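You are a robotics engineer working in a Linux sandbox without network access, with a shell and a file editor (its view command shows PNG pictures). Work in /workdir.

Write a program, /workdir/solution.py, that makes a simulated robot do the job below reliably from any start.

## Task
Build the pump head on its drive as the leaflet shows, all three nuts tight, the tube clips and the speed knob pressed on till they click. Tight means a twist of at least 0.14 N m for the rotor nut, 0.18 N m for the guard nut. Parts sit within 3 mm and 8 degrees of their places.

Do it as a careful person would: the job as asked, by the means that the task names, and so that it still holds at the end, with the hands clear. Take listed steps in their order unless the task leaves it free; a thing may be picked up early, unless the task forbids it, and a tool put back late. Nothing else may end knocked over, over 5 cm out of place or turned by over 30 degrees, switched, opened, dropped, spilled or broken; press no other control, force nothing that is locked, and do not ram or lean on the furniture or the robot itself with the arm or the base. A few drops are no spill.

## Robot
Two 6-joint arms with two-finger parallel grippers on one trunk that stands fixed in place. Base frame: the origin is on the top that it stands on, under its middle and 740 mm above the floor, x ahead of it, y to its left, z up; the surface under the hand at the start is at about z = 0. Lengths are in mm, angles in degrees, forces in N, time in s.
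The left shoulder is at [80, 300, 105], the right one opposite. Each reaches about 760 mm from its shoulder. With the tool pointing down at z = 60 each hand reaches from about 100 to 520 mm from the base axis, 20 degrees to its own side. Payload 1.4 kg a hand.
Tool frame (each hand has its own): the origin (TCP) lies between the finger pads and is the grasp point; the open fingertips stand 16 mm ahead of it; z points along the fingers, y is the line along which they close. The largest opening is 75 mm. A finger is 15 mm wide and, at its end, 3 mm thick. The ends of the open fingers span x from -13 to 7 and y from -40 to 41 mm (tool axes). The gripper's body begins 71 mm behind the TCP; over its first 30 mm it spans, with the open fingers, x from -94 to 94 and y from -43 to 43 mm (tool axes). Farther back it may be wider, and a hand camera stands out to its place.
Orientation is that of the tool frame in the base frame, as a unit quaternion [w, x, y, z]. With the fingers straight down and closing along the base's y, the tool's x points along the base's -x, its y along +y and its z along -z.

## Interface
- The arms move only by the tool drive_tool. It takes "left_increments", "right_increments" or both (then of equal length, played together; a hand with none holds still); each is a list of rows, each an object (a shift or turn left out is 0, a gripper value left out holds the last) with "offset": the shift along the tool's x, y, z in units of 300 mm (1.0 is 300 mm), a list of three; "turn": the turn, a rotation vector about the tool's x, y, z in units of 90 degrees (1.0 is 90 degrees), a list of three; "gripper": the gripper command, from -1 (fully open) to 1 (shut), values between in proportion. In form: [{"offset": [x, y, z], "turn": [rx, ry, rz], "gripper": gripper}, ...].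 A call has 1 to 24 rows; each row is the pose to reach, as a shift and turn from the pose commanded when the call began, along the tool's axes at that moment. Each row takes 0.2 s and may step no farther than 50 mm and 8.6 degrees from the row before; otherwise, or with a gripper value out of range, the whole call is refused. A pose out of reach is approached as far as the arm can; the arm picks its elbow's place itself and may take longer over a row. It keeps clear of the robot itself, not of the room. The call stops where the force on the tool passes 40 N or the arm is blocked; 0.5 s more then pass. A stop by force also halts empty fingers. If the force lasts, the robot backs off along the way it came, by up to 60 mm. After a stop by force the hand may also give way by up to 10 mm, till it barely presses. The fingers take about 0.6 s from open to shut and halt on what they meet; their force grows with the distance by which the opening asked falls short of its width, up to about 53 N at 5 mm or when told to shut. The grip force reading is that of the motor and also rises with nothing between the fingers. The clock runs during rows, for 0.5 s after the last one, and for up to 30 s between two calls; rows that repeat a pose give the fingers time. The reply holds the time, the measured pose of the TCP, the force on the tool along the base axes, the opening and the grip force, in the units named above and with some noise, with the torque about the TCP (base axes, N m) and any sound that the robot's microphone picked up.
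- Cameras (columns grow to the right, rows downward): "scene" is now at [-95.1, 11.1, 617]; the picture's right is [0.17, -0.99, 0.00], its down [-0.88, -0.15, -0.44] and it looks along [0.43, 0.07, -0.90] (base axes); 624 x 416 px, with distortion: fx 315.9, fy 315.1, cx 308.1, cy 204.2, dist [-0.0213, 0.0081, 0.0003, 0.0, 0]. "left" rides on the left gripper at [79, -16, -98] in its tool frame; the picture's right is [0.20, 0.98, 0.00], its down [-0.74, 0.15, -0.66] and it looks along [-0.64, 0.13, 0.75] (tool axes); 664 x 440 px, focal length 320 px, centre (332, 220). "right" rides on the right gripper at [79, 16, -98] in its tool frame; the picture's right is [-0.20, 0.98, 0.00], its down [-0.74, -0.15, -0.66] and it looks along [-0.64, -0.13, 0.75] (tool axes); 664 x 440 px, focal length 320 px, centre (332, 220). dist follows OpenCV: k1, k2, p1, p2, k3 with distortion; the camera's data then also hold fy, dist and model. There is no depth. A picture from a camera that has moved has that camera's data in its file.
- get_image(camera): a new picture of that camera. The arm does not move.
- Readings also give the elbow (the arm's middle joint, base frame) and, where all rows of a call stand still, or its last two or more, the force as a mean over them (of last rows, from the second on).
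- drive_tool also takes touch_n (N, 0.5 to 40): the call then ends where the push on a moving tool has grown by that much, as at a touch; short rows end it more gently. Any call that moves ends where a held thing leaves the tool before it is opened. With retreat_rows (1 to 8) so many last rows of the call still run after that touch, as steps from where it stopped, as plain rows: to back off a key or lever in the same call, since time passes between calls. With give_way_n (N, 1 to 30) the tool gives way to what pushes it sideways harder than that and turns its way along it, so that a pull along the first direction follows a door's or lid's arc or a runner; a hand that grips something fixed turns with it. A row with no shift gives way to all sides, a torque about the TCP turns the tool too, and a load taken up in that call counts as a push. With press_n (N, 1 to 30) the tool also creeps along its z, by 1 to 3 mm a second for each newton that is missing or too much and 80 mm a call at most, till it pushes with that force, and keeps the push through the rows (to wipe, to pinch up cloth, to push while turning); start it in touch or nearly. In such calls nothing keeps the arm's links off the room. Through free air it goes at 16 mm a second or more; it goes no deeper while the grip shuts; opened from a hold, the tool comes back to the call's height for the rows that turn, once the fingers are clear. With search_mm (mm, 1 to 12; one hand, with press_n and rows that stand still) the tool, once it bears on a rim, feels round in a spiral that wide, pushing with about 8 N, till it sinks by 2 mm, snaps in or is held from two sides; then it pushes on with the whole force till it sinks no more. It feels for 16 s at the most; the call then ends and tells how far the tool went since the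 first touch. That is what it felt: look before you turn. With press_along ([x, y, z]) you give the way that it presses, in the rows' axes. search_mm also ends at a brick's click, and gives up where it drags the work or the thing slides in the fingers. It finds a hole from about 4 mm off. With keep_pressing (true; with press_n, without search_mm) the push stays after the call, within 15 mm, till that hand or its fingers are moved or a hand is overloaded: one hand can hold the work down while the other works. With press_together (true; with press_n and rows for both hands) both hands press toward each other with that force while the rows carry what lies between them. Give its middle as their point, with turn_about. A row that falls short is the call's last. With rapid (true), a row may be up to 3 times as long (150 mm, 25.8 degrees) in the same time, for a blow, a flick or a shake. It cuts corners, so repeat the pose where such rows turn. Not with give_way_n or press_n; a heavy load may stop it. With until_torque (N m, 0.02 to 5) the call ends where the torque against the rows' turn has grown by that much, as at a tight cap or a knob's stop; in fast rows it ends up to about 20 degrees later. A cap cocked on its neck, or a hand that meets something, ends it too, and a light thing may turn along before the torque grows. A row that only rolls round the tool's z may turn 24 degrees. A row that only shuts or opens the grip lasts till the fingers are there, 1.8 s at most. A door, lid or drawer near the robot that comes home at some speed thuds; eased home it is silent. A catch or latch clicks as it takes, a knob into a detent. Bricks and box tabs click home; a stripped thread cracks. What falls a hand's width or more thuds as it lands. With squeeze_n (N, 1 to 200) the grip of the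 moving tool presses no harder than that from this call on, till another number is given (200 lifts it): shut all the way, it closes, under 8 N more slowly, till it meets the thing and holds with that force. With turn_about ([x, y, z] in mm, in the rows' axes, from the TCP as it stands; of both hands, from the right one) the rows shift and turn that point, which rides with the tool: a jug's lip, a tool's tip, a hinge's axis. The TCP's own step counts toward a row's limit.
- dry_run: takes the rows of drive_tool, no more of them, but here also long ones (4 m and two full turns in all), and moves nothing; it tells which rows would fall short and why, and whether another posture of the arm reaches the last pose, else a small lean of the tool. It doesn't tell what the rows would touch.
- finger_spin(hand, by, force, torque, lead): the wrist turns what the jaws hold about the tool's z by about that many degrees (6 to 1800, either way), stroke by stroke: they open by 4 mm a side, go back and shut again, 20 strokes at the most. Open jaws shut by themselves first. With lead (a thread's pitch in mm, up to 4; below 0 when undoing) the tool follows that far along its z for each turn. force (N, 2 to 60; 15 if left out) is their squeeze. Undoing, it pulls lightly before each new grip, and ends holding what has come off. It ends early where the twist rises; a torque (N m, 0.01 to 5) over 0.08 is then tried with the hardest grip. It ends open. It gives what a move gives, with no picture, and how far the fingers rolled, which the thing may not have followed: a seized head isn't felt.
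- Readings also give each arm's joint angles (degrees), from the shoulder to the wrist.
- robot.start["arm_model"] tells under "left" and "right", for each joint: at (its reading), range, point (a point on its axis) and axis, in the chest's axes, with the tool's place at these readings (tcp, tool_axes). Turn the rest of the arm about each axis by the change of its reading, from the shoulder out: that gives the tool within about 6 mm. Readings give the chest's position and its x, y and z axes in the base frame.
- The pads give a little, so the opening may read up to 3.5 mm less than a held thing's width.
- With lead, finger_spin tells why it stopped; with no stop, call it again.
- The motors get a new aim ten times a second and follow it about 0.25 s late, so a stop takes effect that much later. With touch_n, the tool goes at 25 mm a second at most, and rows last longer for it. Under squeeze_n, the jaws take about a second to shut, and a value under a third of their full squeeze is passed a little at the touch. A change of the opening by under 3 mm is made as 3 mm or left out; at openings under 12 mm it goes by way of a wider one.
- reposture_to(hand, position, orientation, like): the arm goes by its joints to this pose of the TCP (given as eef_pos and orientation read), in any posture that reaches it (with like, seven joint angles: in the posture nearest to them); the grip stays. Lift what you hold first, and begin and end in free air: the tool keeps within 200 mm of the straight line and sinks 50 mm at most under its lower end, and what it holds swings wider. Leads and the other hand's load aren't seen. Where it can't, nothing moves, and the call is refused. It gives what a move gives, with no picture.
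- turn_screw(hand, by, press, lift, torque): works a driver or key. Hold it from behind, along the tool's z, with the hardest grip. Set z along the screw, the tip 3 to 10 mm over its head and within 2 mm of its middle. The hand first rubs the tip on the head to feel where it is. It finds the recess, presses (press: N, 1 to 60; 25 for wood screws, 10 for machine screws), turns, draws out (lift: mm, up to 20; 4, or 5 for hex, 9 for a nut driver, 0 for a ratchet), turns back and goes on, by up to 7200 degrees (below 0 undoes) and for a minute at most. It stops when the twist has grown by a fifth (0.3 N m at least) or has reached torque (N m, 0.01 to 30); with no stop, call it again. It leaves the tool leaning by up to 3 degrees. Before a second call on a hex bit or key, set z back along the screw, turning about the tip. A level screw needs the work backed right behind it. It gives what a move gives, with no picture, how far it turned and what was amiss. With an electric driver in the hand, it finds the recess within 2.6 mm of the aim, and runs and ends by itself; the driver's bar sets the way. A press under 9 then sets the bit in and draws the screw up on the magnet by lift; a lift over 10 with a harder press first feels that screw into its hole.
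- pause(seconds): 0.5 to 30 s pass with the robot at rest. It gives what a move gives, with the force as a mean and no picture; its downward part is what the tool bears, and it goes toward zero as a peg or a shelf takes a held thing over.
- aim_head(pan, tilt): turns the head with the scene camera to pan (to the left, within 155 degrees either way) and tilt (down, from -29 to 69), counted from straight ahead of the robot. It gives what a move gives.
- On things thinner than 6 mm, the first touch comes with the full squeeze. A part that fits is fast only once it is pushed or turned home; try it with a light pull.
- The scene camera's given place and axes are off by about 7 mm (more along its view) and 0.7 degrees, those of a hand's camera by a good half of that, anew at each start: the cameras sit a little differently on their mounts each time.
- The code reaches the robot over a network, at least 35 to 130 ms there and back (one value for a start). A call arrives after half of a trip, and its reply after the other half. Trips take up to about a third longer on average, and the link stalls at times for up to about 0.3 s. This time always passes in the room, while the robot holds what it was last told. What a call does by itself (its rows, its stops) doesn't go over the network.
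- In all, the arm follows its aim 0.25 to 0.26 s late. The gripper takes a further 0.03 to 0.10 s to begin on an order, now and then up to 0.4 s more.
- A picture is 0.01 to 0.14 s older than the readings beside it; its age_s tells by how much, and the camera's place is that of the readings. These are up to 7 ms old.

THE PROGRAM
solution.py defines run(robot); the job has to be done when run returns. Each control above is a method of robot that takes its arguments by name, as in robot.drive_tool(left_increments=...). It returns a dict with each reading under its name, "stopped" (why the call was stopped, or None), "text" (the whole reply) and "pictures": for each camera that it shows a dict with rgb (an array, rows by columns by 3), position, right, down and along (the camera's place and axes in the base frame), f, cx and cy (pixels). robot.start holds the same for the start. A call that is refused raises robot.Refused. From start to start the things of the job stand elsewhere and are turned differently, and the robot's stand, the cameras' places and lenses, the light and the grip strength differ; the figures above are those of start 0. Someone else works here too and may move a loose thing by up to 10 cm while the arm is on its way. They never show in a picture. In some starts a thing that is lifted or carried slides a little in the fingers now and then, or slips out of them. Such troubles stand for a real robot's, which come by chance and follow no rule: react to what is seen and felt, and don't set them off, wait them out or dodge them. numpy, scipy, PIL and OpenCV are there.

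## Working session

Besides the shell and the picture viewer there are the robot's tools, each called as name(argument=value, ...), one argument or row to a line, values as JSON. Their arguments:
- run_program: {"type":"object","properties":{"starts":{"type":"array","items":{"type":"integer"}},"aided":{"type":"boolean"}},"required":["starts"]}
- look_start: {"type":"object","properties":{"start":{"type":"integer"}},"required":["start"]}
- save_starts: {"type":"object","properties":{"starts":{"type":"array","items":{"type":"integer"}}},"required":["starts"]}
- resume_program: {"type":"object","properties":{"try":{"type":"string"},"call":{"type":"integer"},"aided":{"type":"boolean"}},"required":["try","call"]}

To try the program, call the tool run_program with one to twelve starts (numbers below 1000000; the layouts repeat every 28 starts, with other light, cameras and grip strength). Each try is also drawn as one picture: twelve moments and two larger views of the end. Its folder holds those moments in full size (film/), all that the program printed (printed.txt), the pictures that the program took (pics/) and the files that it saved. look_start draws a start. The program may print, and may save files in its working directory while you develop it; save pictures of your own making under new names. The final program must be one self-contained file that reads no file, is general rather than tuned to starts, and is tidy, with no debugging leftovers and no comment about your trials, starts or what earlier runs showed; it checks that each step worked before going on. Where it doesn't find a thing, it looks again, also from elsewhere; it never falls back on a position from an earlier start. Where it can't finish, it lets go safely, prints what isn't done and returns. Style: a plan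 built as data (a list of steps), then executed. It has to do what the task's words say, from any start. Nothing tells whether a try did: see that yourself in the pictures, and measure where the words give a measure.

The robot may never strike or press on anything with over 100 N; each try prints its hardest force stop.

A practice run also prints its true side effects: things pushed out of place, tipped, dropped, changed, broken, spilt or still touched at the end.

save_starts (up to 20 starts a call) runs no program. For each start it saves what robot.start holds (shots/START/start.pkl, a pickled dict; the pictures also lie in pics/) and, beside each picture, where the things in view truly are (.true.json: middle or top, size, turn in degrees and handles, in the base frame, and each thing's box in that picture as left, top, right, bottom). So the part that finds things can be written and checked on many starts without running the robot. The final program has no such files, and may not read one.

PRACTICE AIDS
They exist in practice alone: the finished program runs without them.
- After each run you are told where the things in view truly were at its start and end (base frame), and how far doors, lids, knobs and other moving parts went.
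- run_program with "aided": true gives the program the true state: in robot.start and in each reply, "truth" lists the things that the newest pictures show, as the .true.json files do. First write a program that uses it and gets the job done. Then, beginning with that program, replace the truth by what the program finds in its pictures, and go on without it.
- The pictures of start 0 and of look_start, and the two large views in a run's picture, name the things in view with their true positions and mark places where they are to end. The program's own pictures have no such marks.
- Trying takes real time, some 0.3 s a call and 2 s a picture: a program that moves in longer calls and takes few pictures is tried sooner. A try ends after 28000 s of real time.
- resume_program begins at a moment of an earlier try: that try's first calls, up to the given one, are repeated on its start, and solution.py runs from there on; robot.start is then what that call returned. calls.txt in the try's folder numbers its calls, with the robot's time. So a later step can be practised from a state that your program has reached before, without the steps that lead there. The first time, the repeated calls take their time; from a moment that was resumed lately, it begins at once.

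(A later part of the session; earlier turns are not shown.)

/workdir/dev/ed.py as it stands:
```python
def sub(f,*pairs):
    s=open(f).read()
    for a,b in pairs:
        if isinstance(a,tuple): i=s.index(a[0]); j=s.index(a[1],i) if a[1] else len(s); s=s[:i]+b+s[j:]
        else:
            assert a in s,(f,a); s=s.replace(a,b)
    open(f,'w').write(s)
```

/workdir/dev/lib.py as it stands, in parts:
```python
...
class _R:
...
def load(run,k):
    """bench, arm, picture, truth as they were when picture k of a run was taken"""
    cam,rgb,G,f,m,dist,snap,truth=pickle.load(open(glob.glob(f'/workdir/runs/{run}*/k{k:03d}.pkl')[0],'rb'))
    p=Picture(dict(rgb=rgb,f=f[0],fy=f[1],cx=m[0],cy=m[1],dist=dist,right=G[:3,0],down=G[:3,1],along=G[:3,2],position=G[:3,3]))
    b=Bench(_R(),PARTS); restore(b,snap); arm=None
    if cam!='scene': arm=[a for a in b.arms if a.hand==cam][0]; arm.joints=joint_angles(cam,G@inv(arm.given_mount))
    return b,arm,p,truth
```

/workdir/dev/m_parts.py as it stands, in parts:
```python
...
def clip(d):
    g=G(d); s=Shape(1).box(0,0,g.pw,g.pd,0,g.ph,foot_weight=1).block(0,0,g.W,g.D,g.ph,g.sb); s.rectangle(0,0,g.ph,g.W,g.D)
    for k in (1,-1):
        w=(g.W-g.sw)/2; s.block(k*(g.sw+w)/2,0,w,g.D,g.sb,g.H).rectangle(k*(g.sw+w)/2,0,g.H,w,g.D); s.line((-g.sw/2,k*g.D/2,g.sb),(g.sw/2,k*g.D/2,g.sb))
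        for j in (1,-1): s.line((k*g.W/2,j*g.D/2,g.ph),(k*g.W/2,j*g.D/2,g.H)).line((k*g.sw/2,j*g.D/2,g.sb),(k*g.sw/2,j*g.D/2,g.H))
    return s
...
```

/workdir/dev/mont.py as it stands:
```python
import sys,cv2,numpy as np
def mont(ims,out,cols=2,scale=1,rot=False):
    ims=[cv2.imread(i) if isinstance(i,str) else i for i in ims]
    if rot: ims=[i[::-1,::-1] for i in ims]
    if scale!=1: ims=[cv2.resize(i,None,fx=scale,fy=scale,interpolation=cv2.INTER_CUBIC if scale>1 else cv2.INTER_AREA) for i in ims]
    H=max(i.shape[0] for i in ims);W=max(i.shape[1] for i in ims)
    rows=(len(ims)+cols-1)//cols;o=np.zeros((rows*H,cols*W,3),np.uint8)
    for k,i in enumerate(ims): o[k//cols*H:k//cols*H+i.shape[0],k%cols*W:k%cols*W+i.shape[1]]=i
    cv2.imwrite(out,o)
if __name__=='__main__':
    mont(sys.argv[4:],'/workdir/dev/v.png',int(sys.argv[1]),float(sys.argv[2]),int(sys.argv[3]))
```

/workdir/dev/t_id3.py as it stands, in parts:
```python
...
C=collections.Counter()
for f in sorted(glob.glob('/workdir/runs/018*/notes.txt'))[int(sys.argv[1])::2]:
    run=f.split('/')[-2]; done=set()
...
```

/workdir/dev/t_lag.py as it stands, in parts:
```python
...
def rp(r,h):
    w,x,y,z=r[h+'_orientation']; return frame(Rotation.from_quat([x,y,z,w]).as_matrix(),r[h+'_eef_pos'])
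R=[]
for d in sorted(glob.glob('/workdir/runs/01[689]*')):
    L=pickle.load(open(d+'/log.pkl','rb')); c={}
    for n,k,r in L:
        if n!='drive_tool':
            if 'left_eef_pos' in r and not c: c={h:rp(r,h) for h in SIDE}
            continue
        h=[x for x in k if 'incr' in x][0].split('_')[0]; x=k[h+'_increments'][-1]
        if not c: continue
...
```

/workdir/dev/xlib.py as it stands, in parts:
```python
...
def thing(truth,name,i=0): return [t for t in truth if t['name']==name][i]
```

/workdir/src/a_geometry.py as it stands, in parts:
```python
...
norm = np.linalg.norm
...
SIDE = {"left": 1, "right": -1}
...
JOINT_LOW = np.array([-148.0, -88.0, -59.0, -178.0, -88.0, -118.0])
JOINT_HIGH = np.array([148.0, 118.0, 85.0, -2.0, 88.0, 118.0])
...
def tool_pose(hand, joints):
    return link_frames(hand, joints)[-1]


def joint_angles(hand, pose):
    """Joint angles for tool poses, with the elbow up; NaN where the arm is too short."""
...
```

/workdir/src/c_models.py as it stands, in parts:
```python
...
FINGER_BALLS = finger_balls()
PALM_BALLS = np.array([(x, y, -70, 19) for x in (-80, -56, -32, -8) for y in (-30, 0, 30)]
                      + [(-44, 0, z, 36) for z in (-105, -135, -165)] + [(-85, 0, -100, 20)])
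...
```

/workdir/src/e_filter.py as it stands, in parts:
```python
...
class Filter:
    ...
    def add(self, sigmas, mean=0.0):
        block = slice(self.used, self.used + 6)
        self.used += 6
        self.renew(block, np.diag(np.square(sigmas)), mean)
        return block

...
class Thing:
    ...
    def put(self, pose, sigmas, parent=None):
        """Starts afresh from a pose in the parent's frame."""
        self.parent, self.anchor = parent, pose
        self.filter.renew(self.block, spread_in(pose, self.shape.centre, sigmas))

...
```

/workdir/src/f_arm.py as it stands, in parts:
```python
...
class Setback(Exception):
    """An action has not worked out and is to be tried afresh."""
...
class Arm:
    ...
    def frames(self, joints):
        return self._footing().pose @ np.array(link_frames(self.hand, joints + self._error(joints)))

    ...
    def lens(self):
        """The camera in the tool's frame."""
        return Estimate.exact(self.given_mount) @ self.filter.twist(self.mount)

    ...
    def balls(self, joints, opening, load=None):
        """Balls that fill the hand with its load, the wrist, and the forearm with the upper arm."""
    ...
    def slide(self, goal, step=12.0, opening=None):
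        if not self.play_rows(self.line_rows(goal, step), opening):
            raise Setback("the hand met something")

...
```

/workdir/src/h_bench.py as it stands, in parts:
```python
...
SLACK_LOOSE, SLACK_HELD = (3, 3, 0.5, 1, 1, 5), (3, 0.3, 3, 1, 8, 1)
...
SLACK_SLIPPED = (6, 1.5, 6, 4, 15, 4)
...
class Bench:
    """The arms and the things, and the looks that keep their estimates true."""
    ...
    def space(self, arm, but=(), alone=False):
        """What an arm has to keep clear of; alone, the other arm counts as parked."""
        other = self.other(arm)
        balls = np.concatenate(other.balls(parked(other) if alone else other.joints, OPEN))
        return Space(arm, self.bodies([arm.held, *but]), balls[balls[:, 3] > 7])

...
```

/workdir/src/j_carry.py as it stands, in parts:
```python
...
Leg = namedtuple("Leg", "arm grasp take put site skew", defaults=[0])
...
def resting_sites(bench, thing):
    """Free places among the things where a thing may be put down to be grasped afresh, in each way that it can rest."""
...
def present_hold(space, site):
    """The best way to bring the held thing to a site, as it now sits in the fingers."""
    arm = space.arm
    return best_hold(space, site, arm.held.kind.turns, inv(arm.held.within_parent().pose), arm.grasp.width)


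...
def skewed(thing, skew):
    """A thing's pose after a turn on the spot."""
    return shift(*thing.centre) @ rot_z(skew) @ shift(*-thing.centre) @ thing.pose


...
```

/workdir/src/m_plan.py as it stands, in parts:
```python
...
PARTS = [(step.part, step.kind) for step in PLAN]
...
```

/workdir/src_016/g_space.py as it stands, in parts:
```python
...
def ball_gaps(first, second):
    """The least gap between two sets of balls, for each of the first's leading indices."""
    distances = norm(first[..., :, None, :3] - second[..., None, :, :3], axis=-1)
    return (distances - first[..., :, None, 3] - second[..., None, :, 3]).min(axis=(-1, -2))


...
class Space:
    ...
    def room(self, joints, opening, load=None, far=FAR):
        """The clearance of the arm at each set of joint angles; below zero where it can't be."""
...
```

```bash
cd /workdir/dev && cat > t_x.py <<'E'
import numpy as np
np.set_printoptions(precision=1,suppress=True,linewidth=170)
R=np.load('lag.npy'); F=R[(R[:,14]<2.5)&(R[:,16]==0)]
G=F[np.abs(F[:,13])>3.0]
for s in np.unique(G[:,0]):
  for h in (1,-1):
    H=G[(G[:,0]==s)&(G[:,1]==h)]; A=F[(F[:,0]==s)&(F[:,1]==h)]
    if len(H): print(int(s),h,len(H),'of',len(A),'p90',np.nanpercentile(np.abs(A[:,13]),90).round(1),H[np.abs(H[:,13]).argmax(),2:16])
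E
python t_x.py
```

```text
168 1 6 of 505 p90 1.4 [-37.8  27.7 -17.5 -16.7 -18.9 -56.4  -0.1   0.3  -0.3   0.9  -0.8  -4.1   1.1  24.3]
168 -1 19 of 755 p90 1.0 [ 39.7  30.2 -24.1 -16.    1.3  -2.7  -0.1   0.2   0.2   0.5  -0.5  -5.1   0.7  24. ]
171 1 49 of 675 p90 2.7 [-25.9  18.9  -5.1 -14.9  12.   76.4   0.   -0.2   0.1  -1.2  -0.   -5.6   1.5  24.2]
173 1 15 of 274 p90 2.1 [-36.1  28.7 -21.3 -14.7   2.1  14.8  -0.1   0.1   0.1  -1.7  -0.2  -4.5   2.1  24. ]
173 -1 4 of 310 p90 1.8 [ 38.8  24.4 -15.2 -17.  -18.5 -58.1   0.    0.6  -0.6   1.2  -0.8  -4.4   2.2  25.6]
175 1 6 of 187 p90 1.7 [-50.5  19.3  -8.2 -13.9   1.5 -58.8  -0.4  -0.6   0.9  -0.5   0.1  -3.6   2.3  23.9]
175 -1 9 of 412 p90 1.3 [ 39.9  32.  -26.7 -14.2   6.4  41.1  -0.1  -0.2   0.2  -1.5   0.4  -4.    2.5  23.9]
176 1 21 of 734 p90 2.1 [-28.5  28.  -17.1 -10.6  -0.4 -15.7  -0.6  -0.4   0.4  -0.4   0.1  -4.1   1.5  24.2]
179 1 17 of 380 p90 2.3 [-28.4  29.3 -20.9 -15.1   8.5  59.4   0.1   0.2  -0.1  -1.1   0.2  -4.5   1.8  24.1]
180 1 19 of 350 p90 1.9 [-28.1  16.9  -5.  -16.3   8.1  68.8   0.1  -0.    0.   -0.9   0.1  -4.2   1.7  25.5]
181 -1 20 of 444 p90 1.8 [ 46.   30.5 -24.2 -14.1   4.6  32.   -0.1  -0.   -0.3  -1.2   0.1  -4.7   1.4  24.1]
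185 1 12 of 373 p90 1.9 [-27.2  24.2 -13.  -17.7  -5.7 -47.4  -0.2   0.    0.3  -0.3  -0.9  -4.7   0.9  24.2]
186 1 20 of 408 p90 2.1 [-48.5  27.6 -20.3 -23.2  12.7  51.8  -0.1  -0.2   0.7  -1.4  -0.7  -4.7   2.2  24. ]
187 1 14 of 419 p90 1.8 [-41.1  23.5 -13.6 -25.4  12.1  39.    0.    0.1   0.1  -0.7  -1.2  -4.5   0.6  24. ]
189 1 15 of 604 p90 1.1 [-25.3  16.   -0.5 -17.8   1.3  94.3  -0.3   0.6  -1.1   0.3   0.3  -4.2   1.4  24.2]
198 1 20 of 352 p90 2.2 [-36.7  23.  -10.7 -20.3  -5.3 -22.9  -0.3  -0.2  -0.   -0.2  -0.4  -4.8   1.4  25.5]
202 1 19 of 389 p90 2.2 [-33.3  26.6 -16.1 -11.   -5.9 -61.   -0.5   0.1  -0.3   0.5  -0.8  -4.7   1.7  24.3]
205 1 13 of 391 p90 1.6 [-43.2  28.  -20.3 -17.2  19.6  55.7  -0.1  -0.4   0.7  -1.2  -0.6  -3.9   0.9  24.2]
206 1 12 of 342 p90 1.9 [-35.4  37.  -32.1 -10.1   0.    4.4  -0.5  -0.   -0.3  -0.3   0.1  -4.5   1.4  24.1]
210 1 17 of 331 p90 2.1 [-36.1  26.5 -18.3 -14.1   9.5  66.2   0.1  -0.1  -0.1  -0.7   0.1  -4.1   1.6  25.7]
210 -1 4 of 273 p90 1.4 [ 34.3  24.8 -15.4 -16.9  18.2  67.7  -0.1  -0.6   0.9  -1.2  -0.8  -3.8   0.8  23.9]
216 1 8 of 210 p90 1.0 [-38.4  22.2 -11.5 -26.8   6.5  22.6  -0.1  -0.    0.7  -1.3  -0.6  -3.7   0.9  24.2]
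216 -1 24 of 307 p90 2.3 [ 35.5  26.5 -18.  -12.8   7.4  50.1  -0.3  -0.3   0.3  -1.3   0.4  -4.6   1.3  24.2]
219 -1 22 of 454 p90 2.3 [ 31.5  22.  -10.8 -12.7  -1.5  64.1  -0.4   0.1  -0.7  -0.1   0.4  -4.3   0.6  24.1]
222 1 3 of 256 p90 1.0 [-40.3  22.2 -13.  -20.9  -6.8 -30.6  -0.3   0.2  -0.3  -0.5  -0.7  -3.5   2.1  24.2]
222 -1 2 of 242 p90 1.8 [ 34.4  26.8 -19.  -12.1  -6.7 -57.3  -0.4   0.2   0.1   0.3  -0.2  -4.2   1.5  24.1]
225 1 4 of 265 p90 1.1 [-30.7  30.7 -22.7 -13.  -12.4 -67.5  -0.3   0.2  -0.3   0.8  -0.4  -3.9   0.6  24.3]
227 1 12 of 371 p90 1.9 [-19.9  13.2  -0.1 -14.7  -6.6 -63.5  -0.2  -0.1   0.2   0.5  -0.2  -4.    1.5  24.1]
228 1 20 of 396 p90 2.3 [-39.1  31.5 -27.5 -11.2  10.8  71.6   0.2   0.    0.1  -1.3   0.3  -4.6   1.4  25.9]
239 1 18 of 406 p90 2.0 [-19.1  20.3  -9.  -19.5  -2.8   9.8  -0.1   0.3  -0.3  -1.3  -0.5  -4.6   1.8  24.1]
240 1 6 of 248 p90 1.6 [-43.5  36.8 -33.4 -13.6   4.3  34.5  -0.   -0.1   0.5  -1.9  -0.3  -4.9   2.1  24.2]
240 -1 11 of 394 p90 1.4 [ 38.6  29.2 -22.  -13.9   4.   39.5  -0.2  -0.   -0.1  -1.    0.2  -4.3   1.9  24.2]
241 1 24 of 458 p90 2.6 [-34.   24.6 -14.7 -27.7   9.5  22.4  -0.   -0.4   0.7  -1.2  -1.3  -4.3   1.6  24.2]
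245 1 16 of 370 p90 1.9 [-25.7  16.6  -1.4 -17.2   1.4  93.   -0.    0.   -0.4  -0.2   0.2  -4.1   2.2  25.8]
246 1 14 of 423 p90 1.5 [-30.7  14.2  -0.7 -15.6  -3.7 -67.2  -0.2  -0.7   0.8   0.2   0.6  -4.6   1.9  24.1]
248 1 14 of 364 p90 2.0 [-38.9  21.9 -11.  -28.6   2.   12.2   0.1   0.2   0.1  -0.6  -1.3  -4.5   1.9  24.1]
249 -1 8 of 425 p90 2.4 [ 46.4  34.4 -29.4 -15.6  10.1  56.4   0.    0.3  -0.1  -0.8  -0.3  -4.6   2.2  24.2]
251 1 8 of 368 p90 1.3 [-41.1  27.4 -19.2 -17.4  15.2  55.2   0.   -0.8   1.4  -2.1  -0.9  -4.4   1.9  24.1]
```

```bash
cd /workdir/dev && cat > t_x.py <<'E'
from lib import *
from lib import _R
R=np.load('lag.npy'); R=R[np.isfinite(R).all(axis=1)]
b=Bench(_R(),PARTS)
for a in b.arms:
    G=R[R[:,1]==SIDE[a.hand]]; hand,upper,fore,wrist=a.balls(G[:,2:8],40)
    n=2*len(FINGER_BALLS); palm=hand[:,n:n+len(PALM_BALLS)]; cam=hand[:,n+len(PALM_BALLS):]
    for nm,x in (('cam',cam),('palm',palm[:,:12])):
      for nm2,y in (('fore',fore),('wrist',wrist)):
        g=ball_gaps(x,y); o=np.argsort(g); print(a.hand,nm,nm2)
        seen=set()
        for i in o[:400]:
            if G[i,0] not in seen and len(seen)<4: seen.add(G[i,0]); print('   ',int(G[i,0]),g[i].round(1),G[i,2:8].round(),G[i,8:14].round(1))
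E
python t_x.py
```

```text
left cam fore
    222 30.9 [-82.  26.  24. -62.  63. -99.] [ 0.   0.2  1.  -1.5 -0.3 -0.8]
    187 47.1 [-73.  43.  -9. -14.  54. -68.] [-0.3 -0.7  2.8 -3.7 -0.4 -1.9]
    171 47.6 [-70.  16.  17. -38.  48. -94.] [ 0.  -2.   2.1 -2.2 -0.3 -2.2]
    227 51.5 [-70.  31.   5. -25.  47. -73.] [-0.3 -0.4  0.8 -0.4 -1.2 -0.2]
left cam wrist
    222 21.7 [-82.  26.  24. -62.  63. -99.] [ 0.   0.2  1.  -1.5 -0.3 -0.8]
    189 31.1 [ 19.  34. -28. -17. -12. 113.] [-0.3  0.5 -0.6  0.6 -0.3  0.2]
    227 31.3 [-18.  11.  -3. -12. -11. 113.] [ 0.3  0.5  0.   0.2 -0.4  0. ]
    187 31.7 [-73.  43.  -9. -14.  54. -68.] [-0.3 -0.7  2.8 -3.7 -0.4 -1.9]
left palm fore
    210 73.2 [-72.  12.  22. -66.  62.  55.] [-0.1 -0.5  1.5 -1.8 -0.5 -1.5]
    173 73.6 [-69.   1.  41. -83.  62.  43.] [ 0.  -0.5  1.1 -1.8 -0.7 -1.7]
    239 74.5 [ 20.  -2.  24. -15. -63. -95.] [-0.1  0.3 -0.4  0.7 -0.1 -1. ]
    222 74.5 [-82.  26.  24. -62.  63. -99.] [ 0.   0.2  1.  -1.5 -0.3 -0.8]
left palm wrist
    173 41.1 [-69.   1.  41. -83.  62.  43.] [ 0.  -0.5  1.1 -1.8 -0.7 -1.7]
    228 41.2 [-63. -21.  60. -91.  60.  38.] [ 0.8 -0.6  1.4 -2.  -2.1 -2.2]
    251 41.4 [-63.  -8.  50. -84.  53.  40.] [-0.2  0.8 -0.5  0.6 -0.5  0.7]
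    168 41.4 [-10. -20.  44. -58. -52. -43.] [-0.4 -0.2  0.9 -1.  -0.5  0.6]
right cam fore
    249 33.6 [ 81.  20.  32. -76. -62. 108.] [-0.3  1.1 -1.2  3.1  1.6 -1.9]
    186 41.5 [ 78.  17.  30. -62. -54. 104.] [-0.8  0.7 -0.1 -0.2  1.4  0.1]
    248 46.7 [ 79.  36.  -4. -48. -49. 106.] [-0.1  1.1  0.2  0.2  0.7 -0.3]
    173 50.1 [ 58.  25.   0. -21. -46.  95.] [-0.2  0.8  0.2  0.1  1.3 -0. ]
right cam wrist
    249 23.4 [ 81.  20.  32. -76. -62. 108.] [-0.3  1.1 -1.2  3.1  1.6 -1.9]
    186 28.2 [ 78.  17.  30. -62. -54. 104.] [-0.8  0.7 -0.1 -0.2  1.4  0.1]
    210 31.3 [  25.   34.  -27.  -13.   13. -113.] [ 0.2  0.6 -0.   0.3  0.  -0.3]
    248 31.4 [ 79.  36.  -4. -48. -49. 106.] [-0.1  1.1  0.2  0.2  0.7 -0.3]
right palm fore
    181 68.6 [  8.  19.  14. -47.  69.  77.] [-0.2 -0.6  0.9 -1.4 -0.1 -1.3]
    240 69.1 [ 73.  12.  30. -82. -66. -44.] [-0.5  0.8 -0.   0.5  1.  -0.3]
    206 69.2 [ 74.  29.   5. -69. -66. -51.] [-0.1  1.4 -1.   1.7  0.8 -1.4]
    227 69.6 [ 78.  38. -18. -50. -66. -57.] [-0.  -0.2 -0.4  0.3 -0.2 -0.1]
right palm wrist
    240 41.0 [ 73.  12.  30. -82. -66. -44.] [-0.5  0.8 -0.   0.5  1.  -0.3]
    168 41.1 [ 22.   9.  15. -87.  62.  42.] [-0.2  0.4 -1.   0.2  0.3  0.4]
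    179 41.1 [ 71.  30.   5. -82. -62. -42.] [ 0.7  0.9  0.6  0.1  0.5 -0.4]
    185 41.2 [ 73.  33.  -3. -73. -58. -41.] [-0.5  0.7 -0.3  0.5  0.7 -0.4]
```

```bash
cd /workdir/dev && cat > t_x.py <<'E'
from lib import *
b,arm,p,T=load('019_start249',171)
for j in ([77.2,-7.3,47.8,-88,-59.4,112.3],[78.1,2.9,47.6,-79.3,-60,111],[79.5,7,44.7,-78.2,-60.5,111.3],[79.6,.7,33.8,-60.3,-60.3,112.1]):
    j=np.array(j); F=arm.frames(j); print(F[6][:3,3].round(),'cam',(F[6]@arm.lens().pose)[:3,3].round(),'wrist',F[4][:3,3].round(),'room',b.space(arm,alone=True).room(j[None],20))
for t in T: print(t['name'],t['centre'],t['size'] if 'size' in t else '')
E
python t_x.py; ls ../runs/019_start249/film
```

```text
[309. -46. 171.] cam [ 246. -100.  267.] wrist [139. -48. 190.] room [40.]
[306. -51. 111.] cam [250. -73. 223.] wrist [137. -44. 142.] room [28.63]
[302. -35. 104.] cam [247. -53. 217.] wrist [133. -30. 135.] room [22.76]
[302. -26. 170.] cam [247. -42. 284.] wrist [132. -22. 202.] room [40.]
pump drive [365.0, -27.0, 57.0] [225.0, 140.0, 113.0]
pump rotor [375.0, 0.0, 72.0] [50.0, 50.0, 34.0]
rotor plate [375.0, 0.0, 86.0] [50.0, 50.0, 8.0]
tube track [383.0, 0.0, 74.0] [146.0, 83.0, 37.0]
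rotor guard [231.0, -58.0, 14.0] [156.0, 56.0, 8.0]
roller [393.0, 17.0, 72.0] [22.0, 22.0, 18.0]
roller [358.0, 17.0, 72.0] [22.0, 22.0, 18.0]
roller [358.0, -18.0, 72.0] [22.0, 22.0, 18.0]
rotor nut [375.0, 0.0, 99.0] [27.0, 27.0, 16.0]
guard nut [148.0, -66.0, 8.0] [27.0, 27.0, 16.0]
guard nut [537.0, -301.0, 8.0] [27.0, 27.0, 16.0]
blue tube clip [313.0, 26.0, 72.0] [20.0, 16.0, 30.0]
red tube clip [244.0, -416.0, 49.0] [20.0, 16.0, 30.0]
speed knob [386.0, -199.0, 10.0] [26.0, 26.0, 20.0]
collection tube [309.0, -465.0, 42.0] [16.0, 16.0, 75.0]
collection tube [347.0, -465.0, 42.0] [16.0, 16.0, 75.0]
00_0s.png
01_95s.png
02_203s.png
03_498s.png
04_763s.png
05_1146s.png
06_1381s.png
07_1708s.png
08_1837s.png
09_2015s.png
10_2208s.png
11_2428s.png
```

```bash
cd /workdir/dev && cat > t_slips.py <<'E'
from lib import *
import re
for d in sorted(glob.glob('/workdir/runs/0*')):
    if not os.path.exists(d+'/log.pkl'): continue
    N=open(d+'/notes.txt').read(); L=None
    for m in re.finditer(r'\[(\d+) t(\d+) p(\d+)\] SETBACK the (.*?) has slipped(.*)',N):
        L=L or pickle.load(open(d+'/log.pkl','rb')); i=int(m.group(1))-1; nm=m.group(4)
        while L[i][0]!='drive_tool': i-=1
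        n,k,r=L[i]; h=[x for x in k if 'incr' in x][0].split('_')[0]
        j=i-1
        while h+'_eef_pos' not in L[j][2]: j-=1
        key=nm.split()[0] if 'nut' not in nm else nm[:9]
        def where(r): return [(t['centre'],t.get('tilt')) for t in r.get('truth') or [] if key in t['name'] and (key not in('rotor','guard') or t['name'] in('pump rotor','rotor guard'))]
        a,c=where(L[j][2]),where(L[i+2][2]); mv=[x for x in c if all(norm(np.subtract(x[0],y[0]))>3 for y in a)]
        print(d[-12:],nm,m.group(5)[:8],(r['stopped'] or '')[:18],'of',len(k[h+'_increments']),'from',np.round(L[j][2][h+'_eef_pos']),'F',L[j][2][h+'_finger_force'],'to',np.round(r[h+'_eef_pos']),'->',mv)
E
python t_slips.py; grep -n "squeeze" ../src/c_models.py; sed -n 139,215p ../src/c_models.py
```

```text
015_start140 roller 2   of 6 from [344.  42.  91.] F 15.5 to [345.  41.  92.] -> []
015_start143 rotor nut   of 6 from [357. 136. 131.] F 16.9 to [357. 136. 138.] -> [([362.0, 139.0, 132.0], 23)]
016_start168 roller 4   of 4 from [370.  14.  78.] F 15.7 to [372.  12. 123.] -> []
016_start168 red clip  out of  stopped in row 8 ( of 23 from [223. -94.  60.] F 25.9 to [183. -89.  50.] -> [([221.0, -72.0, 8.0], 90)]
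016_start173 guard nut 2  out of  stopped in row 17  of 24 from [ 394. -372.   63.] F 15.9 to [ 366. -144.  137.] -> [([366.0, -216.0, 27.0], 90)]
016_start179 rotor nut   of 4 from [93. 83. 27.] F 19.1 to [95. 86. 68.] -> [([103.0, 98.0, 53.0], 90)]
016_start179 guard nut 1  out of  stopped in row 10  of 17 from [112. -82.  67.] F 19.5 to [337.  43. 135.] -> [([243.0, -35.0, 8.0], 180)]
018_start168 plate  out of  stopped in row 10  of 11 from [144. 208.  74.] F 26.9 to [361.  17. 161.] -> [([266.0, 3.0, 43.0], 90)]
019_start189 guard  out of  stopped in row 4 ( of 4 from [237. 116.  24.] F 37.5 to [235. 117.  65.] -> []
019_start240 blue clip  out of  stopped in row 4 ( of 14 from [ 376. -180.   56.] F 24.2 to [ 411. -172.  137.] -> [([361.0, -166.0, 8.0], 90)]
019_start240 guard  out of  stopped in row 5 ( of 8 from [217.   9.  63.] F 38.4 to [237.   4. 143.] -> [([225.0, 16.0, 14.0], 0)]
019_start241 red clip  out of  stopped in row 8 ( of 18 from [ 165. -164.   63.] F 23.4 to [ 181. -156.   71.] -> [([170.0, -161.0, 8.0], 90)]
019_start241 guard  out of  stopped in row 4 ( of 4 from [212.  53.  23.] F 34.9 to [211.  55.  64.] -> [([205.0, 56.0, 14.0], 0)]
019_start249 rotor nut  out of  stopped in row 8 ( of 14 from [ 229. -374.   66.] F 16.0 to [ 370. -247.  150.] -> [([294.0, -381.0, 8.0], 180)]
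019_start249 red clip  out of  stopped in row 15  of 24 from [281.  -8. 178.] F 23.0 to [ 352. -342.  137.] -> [([727.0, -339.0, 8.0], 90)]
135:Kind = namedtuple("Kind", "shape turns grasps rests squeeze colour")
def grasps(grips, tilts, depths, behind=0.0):
    """Tool poses for grips (point, bearing, width, cost), with the point at each depth along the fingers."""
    return [Grasp(shift(*point) @ pointing(bearing, tilt) @ shift(behind, 0, -depth), width, point, tilt, cost + depth_cost)
            for point, bearing, width, cost in grips for depth, depth_cost in depths for tilt in tilts]


def flat_grasps(width):
    """Tool poses across a thin slab, with the fingertips' lowest corner just over its foot."""
    return [grasp for tilt in range(-30, 51, 5) for over, cost in ((1.6, 0), (3.0, 1.5))
            for grasp in grasps([((0, 0, over + 6.5 * abs(np.sin(np.radians(tilt)))), 0, width, cost)], [tilt], [(14.5, 0)])]


def resting(shape, turn):
    """The pose of a turned shape that stands on z = 0 with its centre over the origin."""
    centre = apply(turn, shape.centre)
    return shift(-centre[0], -centre[1], -apply(turn, shape.corners)[:, 2].min()) @ turn


def part_kinds():
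    steep, around = range(-30, 61, 5), range(-180, 180, 5)
    quarters, halves = rot_z([0, 90, 180, 270]), rot_z([0, 180])
    small = ((6, 0), (9, 1.5), (12, 4), (15, 8), (18.5, 20))
    upright, overturned, on_side = Rest(np.eye(4), 0, 30, 0), Rest(rot_y(180), 0, 30, 0), Rest(rot_y(90), 360, 20, 4)
    across_wall = [(turn, 45.3, 12.8, abs(turn) / 12) for turn in (0, -20, 20, -40, 40)] + [(turn, 55.7, 34.8, 0) for turn in (-90, 90)]
    wall = [(circle_points(0, 0, TRACK_HEIGHT, radius, 90 + turn), turn + back, width, cost)
            for turn, radius, width, cost in across_wall for back in (0, 180)]
    on_pin = [((PIN_SPAN, PIN_SPAN, 28), bearing, 5, 15) for bearing in range(0, 360, 30)]
    clip_grips = [((0, 0, 20), 90, 20, 0), ((0, 0, 20), 0, 16, 1)]
    end_on = [grasp._replace(pose=shift(0, 0, 15) @ rot_x(90) @ grasp.pose, point=(0, 0, 15))
              for grasp in grasps([((0, 0, 0), back, 30, 5) for back in (0, 180)], around, small[1:4])]
    nut = (ROUND, grasps([((0, 0, 10), 0, 26.6, 0)], around, small),
           [upright._replace(tipping=20), overturned, on_side._replace(tipping=10), Rest(rot_y(43), 360, 0, None),
            Rest(rot_y(65), 360, 0, None)], 20)
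    return {
        "rotor": Kind(rotor_shape(), quarters, flat_grasps(50) + grasps(on_pin, steep[::2], small[:1]),
                      [Rest(np.eye(4), 90, 0, 0)], 35, "metal"),
        "plate": Kind(plate_shape(), quarters, flat_grasps(50),
                      [Rest(np.eye(4), 90, 0, 0)], 30, "black"),
        "track": Kind(track_shape(), rot_z([0]), grasps(wall, range(0, 41, 10), ((-2, 0),), 5.6),
                      [Rest(np.eye(4), 360, 0, 0)], 45, "teal"),
        "guard": Kind(guard_shape(), halves, grasps([((x, 0, 4), 0, 56, abs(x) / 4) for x in (0, -15, 15)], steep,
                                                    ((7, 0), (10, 1), (13, 3))), [Rest(np.eye(4), 180, 0, 0)], 40, "orange"),
        "roller": Kind(roller_shape(), np.concatenate([ROUND, ROUND @ shift(0, 0, 18) @ rot_y(180)]),
                       grasps([((0, 0, 10), 0, 22, 0)], around, small), [upright, on_side._replace(period=180)], 20, "white"),
        "brass nut": Kind(nut_shape(), *nut, "brass"),
        "black nut": Kind(nut_shape(), *nut, "black"),
        "knob": Kind(knob_shape(), ROUND, grasps([((0, 0, 11), 0, 26, 0)], around, small),
                     [upright, overturned, on_side], 25, "black"),
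        **{f"{colour} clip": Kind(clip_shape(), halves, grasps(clip_grips, around, small[:4]) + end_on,
                                  [Rest(rot_x(90), 360, 20, 0), Rest(rot_y(90), 360, 20, 2), Rest(rot_x(180), 180, 0, None),
                                   Rest(np.eye(4), 180, 0, 8)], 25, colour) for colour in ("blue", "red")},
    }


KINDS = part_kinds()
KINDS.update({name: Kind(shape, None, [], [Rest(np.eye(4), period, 0, 0)], 0, colour) for name, shape, period, colour in (
    ("drive", drive_shape(), 360, "cream"), ("leaflet", leaflet_shape(), 360, "paper"),
    ("board", board_shape(), 180, "slate"), ("rack", rack_shape(), 180, "steel"))})

GUARD_STAND = Shape().block(0, 0, 90, 12, -GUARD_REST, 0).block(-45, 0, 14, 62, -GUARD_REST, 0).block(45, 0, 14, 62, -GUARD_REST, 0)
FINGER_EDGES = (((-42.0, 1.55, -27.5), (-6.1, -0.4, 12.45)), ((-6.1, -0.4, 12.45), (6.4, -0.54, 12.9)),
                ((6.5, 2.5, 14.2), (6.3, 7.2, -10.9)), ((6.4, 7.9, -14.0), (6.4, 20.8, -44.4)))
FINGER_PIECES = (((-6.5, -0.5, 13), (6.5, -0.5, 13), (-6.5, 2.5, 14), (6.5, 2.5, 14),
                  (-29, 1, -13), (6.5, 1, -13), (-29, 7.5, -13), (6.5, 7.5, -13)),
                 ((-29, 1, -13), (6.5, 1, -13), (-29, 7.5, -13), (6.5, 7.5, -13),
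                  (-66, 3, -54), (6.5, 3, -54), (-66, 25, -54), (6.5, 25, -54)))


@lru_cache(maxsize=64)
def gripper_shape(opening):
    """What the hand's own camera sees of it, in the tool's frame."""
    shape = Shape().block(-44, 0, 104, 150, -90, -52)
    for side in (1, -1):
        for piece in FINGER_PIECES:
            shape.solid((np.array(piece) + (0, opening / 2, 0)) * (1, side, 1))
        for edge in FINGER_EDGES:
            shape.line(*(np.array(edge) + (0, opening / 2, 0)) * (1, side, 1))
```

```bash
cd /workdir/dev && cat > t_x.py <<'E'
import numpy as np,glob,re
np.set_printoptions(precision=1,suppress=True,linewidth=170)
R=np.load('lag.npy'); R=R[np.isfinite(R).all(axis=1)]; C=R[:,2:8]+R[:,8:14]
print(np.sort(C,axis=0)[:4]); print(np.sort(C,axis=0)[-4:])
G=R[np.abs(C[:,5])>112]; print(G[np.argsort(-np.abs(G[:,7]+G[:,13]))][:25,[0,1,5,6,7,13,14,16]])
E
python t_x.py; grep -h "out of reach" ../runs/*/notes.txt | grep -o "(row [0-9]*: [^;]*" | cut -d: -f2 | sort | uniq -c
```

```text
[[-125.6  -54.   -59.3 -130.6  -66.2 -113.1]
 [-125.5  -53.6  -58.9 -130.6  -66.2 -112.4]
 [-125.   -53.4  -58.3 -129.8  -66.1 -112.3]
 [-124.8  -52.9  -57.3 -129.8  -66.  -112.2]]
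[[118.1  59.   72.1  -3.7  68.5 113. ]
 [118.2  59.1  72.1  -3.7  69.  113.4]
 [130.8  59.3  73.4  -3.7  69.  113.5]
 [138.1  59.3  73.4  -3.7  69.4 114.7]]
[[ 249.    -1.   -79.7  -60.7  111.1    3.5    1.1    0. ]
 [ 189.     1.   -16.6  -12.1  113.3    0.2    1.8    0. ]
 [ 189.     1.    -6.8    1.2  113.     0.4    3.     0. ]
 [ 210.    -1.   -13.2   13.2 -112.8   -0.3    2.9    0. ]
 [ 249.    -1.   -88.   -59.4  112.3    0.8    1.1    0. ]
 [ 249.    -1.   -79.4  -60.1  111.1    1.9    1.8    0. ]
 [ 227.     1.   -11.7  -11.3  113.     0.     2.2    0. ]
 [ 249.    -1.   -81.1  -60.   111.2    1.7    1.2    0. ]
 [ 176.    -1.    -8.8   13.1 -112.    -0.5    2.8    0. ]
 [ 210.     1.    -9.2  -13.4  112.     0.3    1.5    0. ]
 [ 225.     1.   -27.3   13.9 -112.    -0.3    1.2    0. ]
 [ 249.    -1.   -60.3  -60.3  112.     0.2    1.1    0. ]
 [ 228.     1.   -17.2    2.2 -110.7   -1.5    1.7    0. ]
 [ 228.     1.   -17.1    3.  -109.9   -2.3    1.6    1. ]
 [ 228.     1.   -17.8    2.6 -110.3   -1.9    1.8    1. ]
 [ 228.     1.   -18.     2.3 -110.4   -1.8    1.3    0. ]
 [ 228.     1.   -18.1    2.5 -110.7   -1.5    0.8    0. ]
 [ 228.     1.   -17.1    2.5 -110.4   -1.8    1.8    1. ]
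 [ 228.     1.   -16.9    2.5 -110.    -2.2    1.4    1. ]
 [ 228.     1.   -17.1    2.  -110.5   -1.7    2.     0. ]
 [ 228.     1.   -17.4    2.7 -110.2   -2.     2.5    1. ]
 [ 228.     1.   -17.7    2.  -110.6   -1.6    0.4    0. ]
 [ 228.     1.   -17.4    2.5 -110.4   -1.8    1.6    0. ]
 [ 228.     1.   -17.3    2.9 -109.7   -2.5    1.6    1. ]
 [ 228.     1.   -17.9    2.6 -110.4   -1.8    2.3    1. ]]
      1  joint 6 at its end (1 is at the shoulder)
      1  the arm can't take that pose from this posture
     13  the arm would meet the other arm
      2  the arm would meet the robot's body
```

View /workdir/runs/019_start249/film/11_2428s.png

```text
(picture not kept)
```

```bash
cd /workdir && cat src/da_survey.py | sed -n 1,169p; sed -n 1,30p src/a_geometry.py
```

```text
# ---------------------------------------------------------------- searching the bench in a picture

# Colours as logarithms, less the bench top's: brightness, red over blue, green over both; then the brightness's spread.
COLOURS = {"bench": (0, 0, 0, 0.17), "cream": (0.3, 0.14, 0.03, 0.15), "paper": (0.3, 0.1, 0.01, 0.3),
           "slate": (0.05, -0.11, 0, 0.15), "steel": (-0.15, -0.04, 0, 0.3), "metal": (-0.17, 0.01, 0, 0.7),
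           "black": (-0.85, -0.08, 0, 0.27), "white": (0.52, 0.05, 0, 0.19), "teal": (-0.75, -0.62, 0.24, 0.35),
           "orange": (-0.1, 0.58, 0.04, 0.38), "brass": (-0.15, 0.86, 0.28, 0.4), "blue": (-0.35, -1.1, -0.05, 0.45),
           "red": (-0.75, 1.25, -0.6, 0.5)}
VIVID = ("brass", "blue", "red")
TINTS = np.array([[1 / 3, 1, -0.5], [1 / 3, 0, 1], [1 / 3, -1, -0.5]], np.float32)
CELL = 3.0
GRID = np.stack(np.meshgrid(np.arange(0, 660, CELL), np.arange(-600, 600, CELL), [0], indexing="ij"), axis=-1)[:, :, 0]


def likeness(tints, colour):
    *mean, spread = COLOURS[colour]
    hue = 0.045 + 0.32 * np.hypot(*mean[1:]) + 0.04 * abs(mean[0]) + 0.15 * max(spread - 0.3, 0)
    misses = np.clip(tints, *np.float32([(-1, -9, -9), (0.6, 9, 9)])) - np.float32(mean)
    return np.exp(-0.5 * np.sum(np.square(misses / np.float32([spread, hue, 0.7 * hue])), axis=-1))


def disc_mean(layer, outer, inner=-1.0):
    steps = np.arange(-int(outer / CELL), int(outer / CELL) + 1) * CELL
    radii = np.hypot(steps[:, None], steps)
    kernel = np.float32((radii <= outer) & (radii > inner))
    return cv2.filter2D(np.float32(layer), -1, kernel / kernel.sum())


def peaks(scores, apart, count):
    """The cells of the best scores that lie well apart."""
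    scores, cells = scores.copy(), []
    for _ in range(count):
        cells.append(np.unravel_index(scores.argmax(), scores.shape))
        scores[norm(GRID - GRID[cells[-1]], axis=-1) < apart] = -1
    return cells


class TopView:
    """A picture laid over a grid of the bench, less what is covered by things that are known."""

    def __init__(self, picture, eye, robot_hulls, balls, hulls):
        self.picture, self.eye = picture, eye
        self.free = np.ones(picture.rgb.shape[:2], np.uint8)
        self._pixels = {}
        for centre, radius in zip(apply(inv(eye), balls[:, :3]), balls[:, 3]):
            if centre[2] > radius + 20:
                cv2.circle(self.free, picture.project(centre).astype(int).tolist(),
                           int(picture.focal[0] * radius * norm(centre) / centre[2] ** 2), 0, -1)
        self.uncovered = self.free
        self.cover(robot_hulls)
        self.uncovered = self.free
        self.cover(hulls)
        self.tints = np.log(picture.rgb + 3) @ TINTS
        near = self.in_sight(0) & (norm(GRID - (260, 0, 0), axis=-1) < 380)
        self.tints -= np.median(self.layer(0)[near], axis=0) if near.any() else 0

    def cover(self, hulls, floor=0.0):
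        """Leaves out what these solids hide of all that is higher than the floor, in place of the ones given before."""
        self.free = self.uncovered.copy()
        for corners in hulls:
            corners = apply(inv(self.eye), np.maximum(corners, (-np.inf, -np.inf, floor)) if corners[:, 2].max() > floor else corners)
            ahead, behind = corners[corners[:, 2] > 10], corners[corners[:, 2] <= 10]
            cuts = [a + (b - a) * (a[2] - 10) / (a[2] - b[2]) for a in ahead for b in behind]
            if len(ahead):
                pixels = np.clip(self.picture.project(np.array([*ahead, *cuts])), -2e4, 2e4)
                outline = cv2.convexHull(pixels.round().astype(np.int32))
                cv2.polylines(cv2.fillConvexPoly(self.free, outline, 0), [outline], True, 0, 4)

    def pixels(self, height):
        if height not in self._pixels:
            points = apply(inv(self.eye), GRID + height * UP)
            self._pixels[height] = np.float32(self.picture.project(points)), self.picture.shows(points)
        return self._pixels[height]

    def in_sight(self, height):
        pixels, shown = self.pixels(height)
        return shown & (sample_image(self.free, pixels) > 0)

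    def layer(self, height):
        return sample_image(self.tints, self.pixels(height)[0])

    def colour_share(self, kind, pose):
        """How much of a thing's upper faces has its colour."""
        points = apply(inv(self.eye) @ pose, top_points(kind.shape, 30))
        return likeness(sample_image(self.tints, self.picture.project(points)[None]), kind.colour).mean()

    def shows_colour(self, kind, pose):
        """Whether a small thing's colour fills its outline, at a pose in the camera's frame."""
        corners = kind.shape.corners
        shares = np.random.default_rng(0).dirichlet(np.full(len(corners), 3 / len(corners)), 150)
        pixels = self.picture.project(apply(pose, shares @ corners))[None]
        tints = sample_image(self.tints, pixels)[sample_image(self.uncovered, pixels) > 0]
        hues = np.array([COLOURS[colour][1:3] for colour in (*VIVID, "bench")])
        votes = np.bincount(norm(tints[:, None, 1:] - hues, axis=2).argmin(axis=1), minlength=4) * (1, 1, 1, 0.4)
        if votes.argmax() < len(VIVID):
            return kind.colour == VIVID[votes.argmax()]
        dark, light = np.percentile(tints[:, 0], (30, 85))
        return {"black": dark < -0.2, "white": light > -0.2}.get(kind.colour, False)

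    def spots(self, colour, count, height, ground, region):
        """Scores and centres of the spots at a height that have a small thing's colour and size, on a ground's colour."""
        seen, tints, usual = region & self.in_sight(height), self.layer(height), np.float32(COLOURS[ground][:3])
        plain = np.float32(seen * likeness((tints - usual) / 1.6, "bench"))
        tints = tints - (cv2.GaussianBlur((tints - usual) * plain[..., None], (0, 0), 8)
                         / (cv2.GaussianBlur(plain, (0, 0), 8)[..., None] + 1e-3))
        alike, bare, around = seen * likeness(tints, colour), seen * likeness(tints, ground), disc_mean(seen, 27, 19) + 0.05
        scores = (disc_mean(alike, 9) * np.clip(1 - 1.5 * disc_mean(alike * (1 - bare), 27, 19) / around, 0, 1)
                  * np.minimum(2 * disc_mean(bare, 27, 19) / around, 1))
        return [(scores[cell], GRID[cell] + height * UP) for cell in peaks(scores, 20, count)]

    def blots(self, kind, count):
        """The centres of busy patches that have a thing's colour and size."""
        slope = np.sum(np.square(np.concatenate(self.picture.slopes, axis=2)), axis=2)
        busy = sample_image(slope / (slope + np.float32(2 * self.picture.grain) ** 2), self.pixels(12)[0]) ** 2
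        busy *= self.in_sight(12) * np.sqrt(likeness(self.layer(12), kind.colour))
        alone = disc_mean(busy, 30) - disc_mean(busy, 70, 45) / (disc_mean(self.in_sight(12), 70, 45) + 0.05)
        return [GRID[cell] for cell in peaks(cv2.GaussianBlur(alone, (0, 0), 3), 30, count)]

    def edges(self, height, tangent):
        """How clearly edges with a tangent run through each cell."""
        pixels = self.pixels(height)[0]
        step = self.picture.project(apply(inv(self.eye), GRID[2::4, 2::4] + height * UP + unit(np.array(tangent)))) - pixels[2::4, 2::4]
        bins = np.round(heading(step) * BINS / 180 + BINS / 2).astype(int).repeat(4, axis=0).repeat(4, axis=1) % BINS
        sight = self.in_sight(height)
        columns, rows = np.moveaxis(np.where(sight[..., None], pixels + 0.5, 0).astype(int), -1, 0)
        return self.picture.edge_maps(1.5)[bins, rows, columns] * sight

    def sweep(self, kind, foot, count):
        """The poses at which a large thing's upper edges and colour are found."""
        shape, high = kind.shape, np.array([0, 0, 1e4])
        points, tangents, weights = shape.edges(high)
        chosen = np.flatnonzero((weights > 0.45) & (np.abs(tangents[:, 2]) < 0.9) & ~hidden(high, points, shape.solids, -0.25))
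        chosen = chosen[::len(chosen) // 45 + 1]
        points, tangents, faces = points[chosen], tangents[chosen], top_points(shape, 20)
        heights = [(np.round((some[:, 2] + foot) / step) * step).tolist() for some, step in ((points, 4), (faces, 20))]
        edges = lru_cache(maxsize=120)(self.edges)
        alike = {height: self.in_sight(height) * likeness(self.layer(height), kind.colour) for height in set(heights[1])}
        best, yaws = np.zeros(GRID.shape[:2], np.float32), np.zeros(GRID.shape[:2])
        for yaw in np.arange(0, kind.rests[0].period, 500 / shape.radius):
            turned = np.round(2 * apply(rot_z(yaw), tangents)) + 0.0
            on_edges = gather([edges(height, tuple(tangent)) for height, tangent in zip(heights[0], turned)], apply(rot_z(yaw), points))
            scores = on_edges * (0.3 + gather([alike[height] for height in heights[1]], apply(rot_z(yaw), faces)))
            yaws[scores > best] = yaw
            best = np.maximum(best, scores)
        return [shift(*GRID[cell][:2], foot) @ rot_z(yaws[cell]) for cell in peaks(best, 20, count)]


def gather(layers, offsets):
    """For each cell the mean of the layers, each read at its offset from that cell."""
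    total = np.zeros(GRID.shape[:2], np.float32)
    for layer, (i, j) in zip(layers, np.round(offsets[:, :2] / CELL).astype(int)):
        total[max(-i, 0):-i if i > 0 else None, max(-j, 0):-j if j > 0 else None] += layer[
            max(i, 0):i if i < 0 else None, max(j, 0):j if j < 0 else None]
    return total / len(layers)


def top_points(shape, count):
    """Points spread over the faces of a shape that show from above."""
    low, high = shape.corners.min(axis=0), shape.corners.max(axis=0)
    points = np.random.default_rng(0).uniform(low, high, (12 * count, 3)) * (1, 1, 0) + (high[2] + 1) * UP
    normals, depths = shape.solids[..., 2:3], -(shape.solids[..., :3] @ points.T + shape.solids[..., 3:] + 0.0)
    with np.errstate(divide="ignore", invalid="ignore"):
        drops = -depths / np.where(np.abs(normals) < 1e-6, 1e-9, normals)
    enter = np.where(normals > -1e-6, drops, -np.inf).max(axis=1)
    leave = np.where(normals <= -1e-6, drops, np.inf).min(axis=1)
    drop = np.where(enter < leave, enter, np.inf).min(axis=0)
    return (points - drop[:, None].clip(0, 1e4) * UP)[drop < 1e3][:count]
"""Builds the dosing pump's head on its drive.

The head camera surveys the bench, the hand cameras fit models of the parts to their edges, and a Kalman filter
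learns from these fits how far the arms' readings lie from the truth. Lengths are in mm, angles in degrees.
"""
import itertools
import re
from collections import namedtuple
from functools import lru_cache

import cv2
import numpy as np
from scipy.sparse.csgraph import dijkstra
from scipy.spatial import ConvexHull
from scipy.spatial.transform import Rotation

# ---------------------------------------------------------------- geometry

norm = np.linalg.norm
inv = np.linalg.inv
UP = np.array([0.0, 0.0, 1.0])


def unit(v):
    return v / np.maximum(norm(v, axis=-1, keepdims=True), 1e-9)


def spin(axis, angle):
    """Poses turned about a coordinate axis, one for each angle."""
    angle = np.radians(angle)
```

```bash
cd /workdir && cp -r src src_019 && cd dev && cat ed.py && cat > e40.py <<'E'
from ed import sub
sub('a_geometry',
 ('import re\nfrom collections import namedtuple\n','import re\nfrom collections import namedtuple\nfrom contextlib import suppress\n'),
 ('-88.0, -118.0])','-88.0, -115.0])'),('88.0, 118.0])\nLINK','88.0, 115.0])\nLINK'))
sub('f_arm',
 ('''OPEN = 75.0
''','''class FellShort(Setback):
    """The robot would not let an arm go all the way."""


OPEN = 75.0
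'''),
 ('PRELOAD = np.array([0.7, 1.0, 1.3, 1.2, 1.0, 1.0])\n','PRELOAD, GREATEST_LAG = np.array([0.7, 1.0, 1.3, 1.2, 1.0, 1.0]), 3.5\n'),
 ('''    def _increments(self, poses):''','''    def _commands(self, rows):
        return tool_pose(self.hand, np.clip(np.asarray(rows) - self.lag, JOINT_LOW, JOINT_HIGH))

    def _increments(self, poses):'''),
 ('self._increments(tool_pose(self.hand, rows - self.lag))','self._increments(self._commands(rows))'),
 ('poses = tool_pose(self.hand, np.asarray(rows) - self.lag)','poses = self._commands(rows)'),
 ('''                self.barred.append(self.joints)
                raise Setback("the arm fell short of a pose")''','''                self.barred.append(joint_angles(self.hand, some[-1]))
                raise FellShort("the arm fell short of a pose")'''),
 ('''            self.slide(poses[in_reach - 1], 12)''','''            with suppress(FellShort):
                self.slide(poses[in_reach - 1], 12)'''),
 ('self.lag = self.lag + (self.joints - joints) * (1.0 if good else 0.85)','self.lag = np.clip(self.lag + (self.joints - joints) * (1.0 if good else 0.85), -GREATEST_LAG, GREATEST_LAG)'))
sub('g_space',
 ('fit &= np.abs(joints - barred).max(axis=-1) > 6','fit &= np.abs(joints - barred).max(axis=-1) >= min(0.7 * np.abs(self.arm.aim - barred).max(), 6)'))
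sub('h_bench',
 ('SLACK_SLIPPED = (6, 1.5, 6, 4, 15, 4)','SLACK_SLIPPED, SLACK_TWISTED = (6, 0.5, 6, 1, 15, 1), (6, 1.5, 6, 4, 15, 4)'),
 ('return SLACK_HELD, SLACK_SLIPPED','return SLACK_HELD, SLACK_SLIPPED if thing.small else SLACK_TWISTED'))
sub('j_carry',
 (('def unloading(bench, leg):','def skewed('),'''def unloading(bench, arm):
    """A leg that brings the held thing to the best resting site, for a grasp that has not come out as planned."""
    space = bench.space(arm, alone=True)
    legs = [Leg(arm, None, None, present_hold(space, site), site) for site in resting_sites(bench, arm.held)]
    legs = [leg for leg in legs if np.isfinite(leg.put.cost)]
    if not legs:
        raise Setback(f"there is no place to put the {arm.held.name} down")
    return min(legs, key=lambda leg: leg.put.cost + leg.site.cost)


'''))
E
sed -n '/def sub/,$p' ed.py >/dev/null; python e40.py && grep -n "def skewed" -B4 -A3 ../src/j_carry.py
```

```text
def sub(f,*pairs):
    s=open(f).read()
    for a,b in pairs:
        if isinstance(a,tuple): i=s.index(a[0]); j=s.index(a[1],i) if a[1] else len(s); s=s[:i]+b+s[j:]
        else:
            assert a in s,(f,a); s=s.replace(a,b)
    open(f,'w').write(s)Traceback (most recent call last):
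  File "/workdir/dev/e40.py", line 2, in <module>
    sub('a_geometry',
    ~~~^^^^^^^^^^^^^^
     ('import re\nfrom collections import namedtuple\n','import re\nfrom collections import namedtuple\nfrom contextlib import suppress\n'),
     ^^^^^^^^^^^^^^^^^^^^^^^^^^^^^^^^^^^^^^^^^^^^^^^^^^^^^^^^^^^^^^^^^^^^^^^^^^^^^^^^^^^^^^^^^^^^^^^^^^^^^^^^^^^^^^^^^^^^^^^^^^^^^^^^^^^^^^^
     ('-88.0, -118.0])','-88.0, -115.0])'),('88.0, 118.0])\nLINK','88.0, 115.0])\nLINK'))
     ^^^^^^^^^^^^^^^^^^^^^^^^^^^^^^^^^^^^^^^^^^^^^^^^^^^^^^^^^^^^^^^^^^^^^^^^^^^^^^^^^^^^
  File "/workdir/dev/ed.py", line 2, in sub
    s=open(f).read()
      ~~~~^^^
FileNotFoundError: [Errno 2] No such file or directory: 'a_geometry'
```

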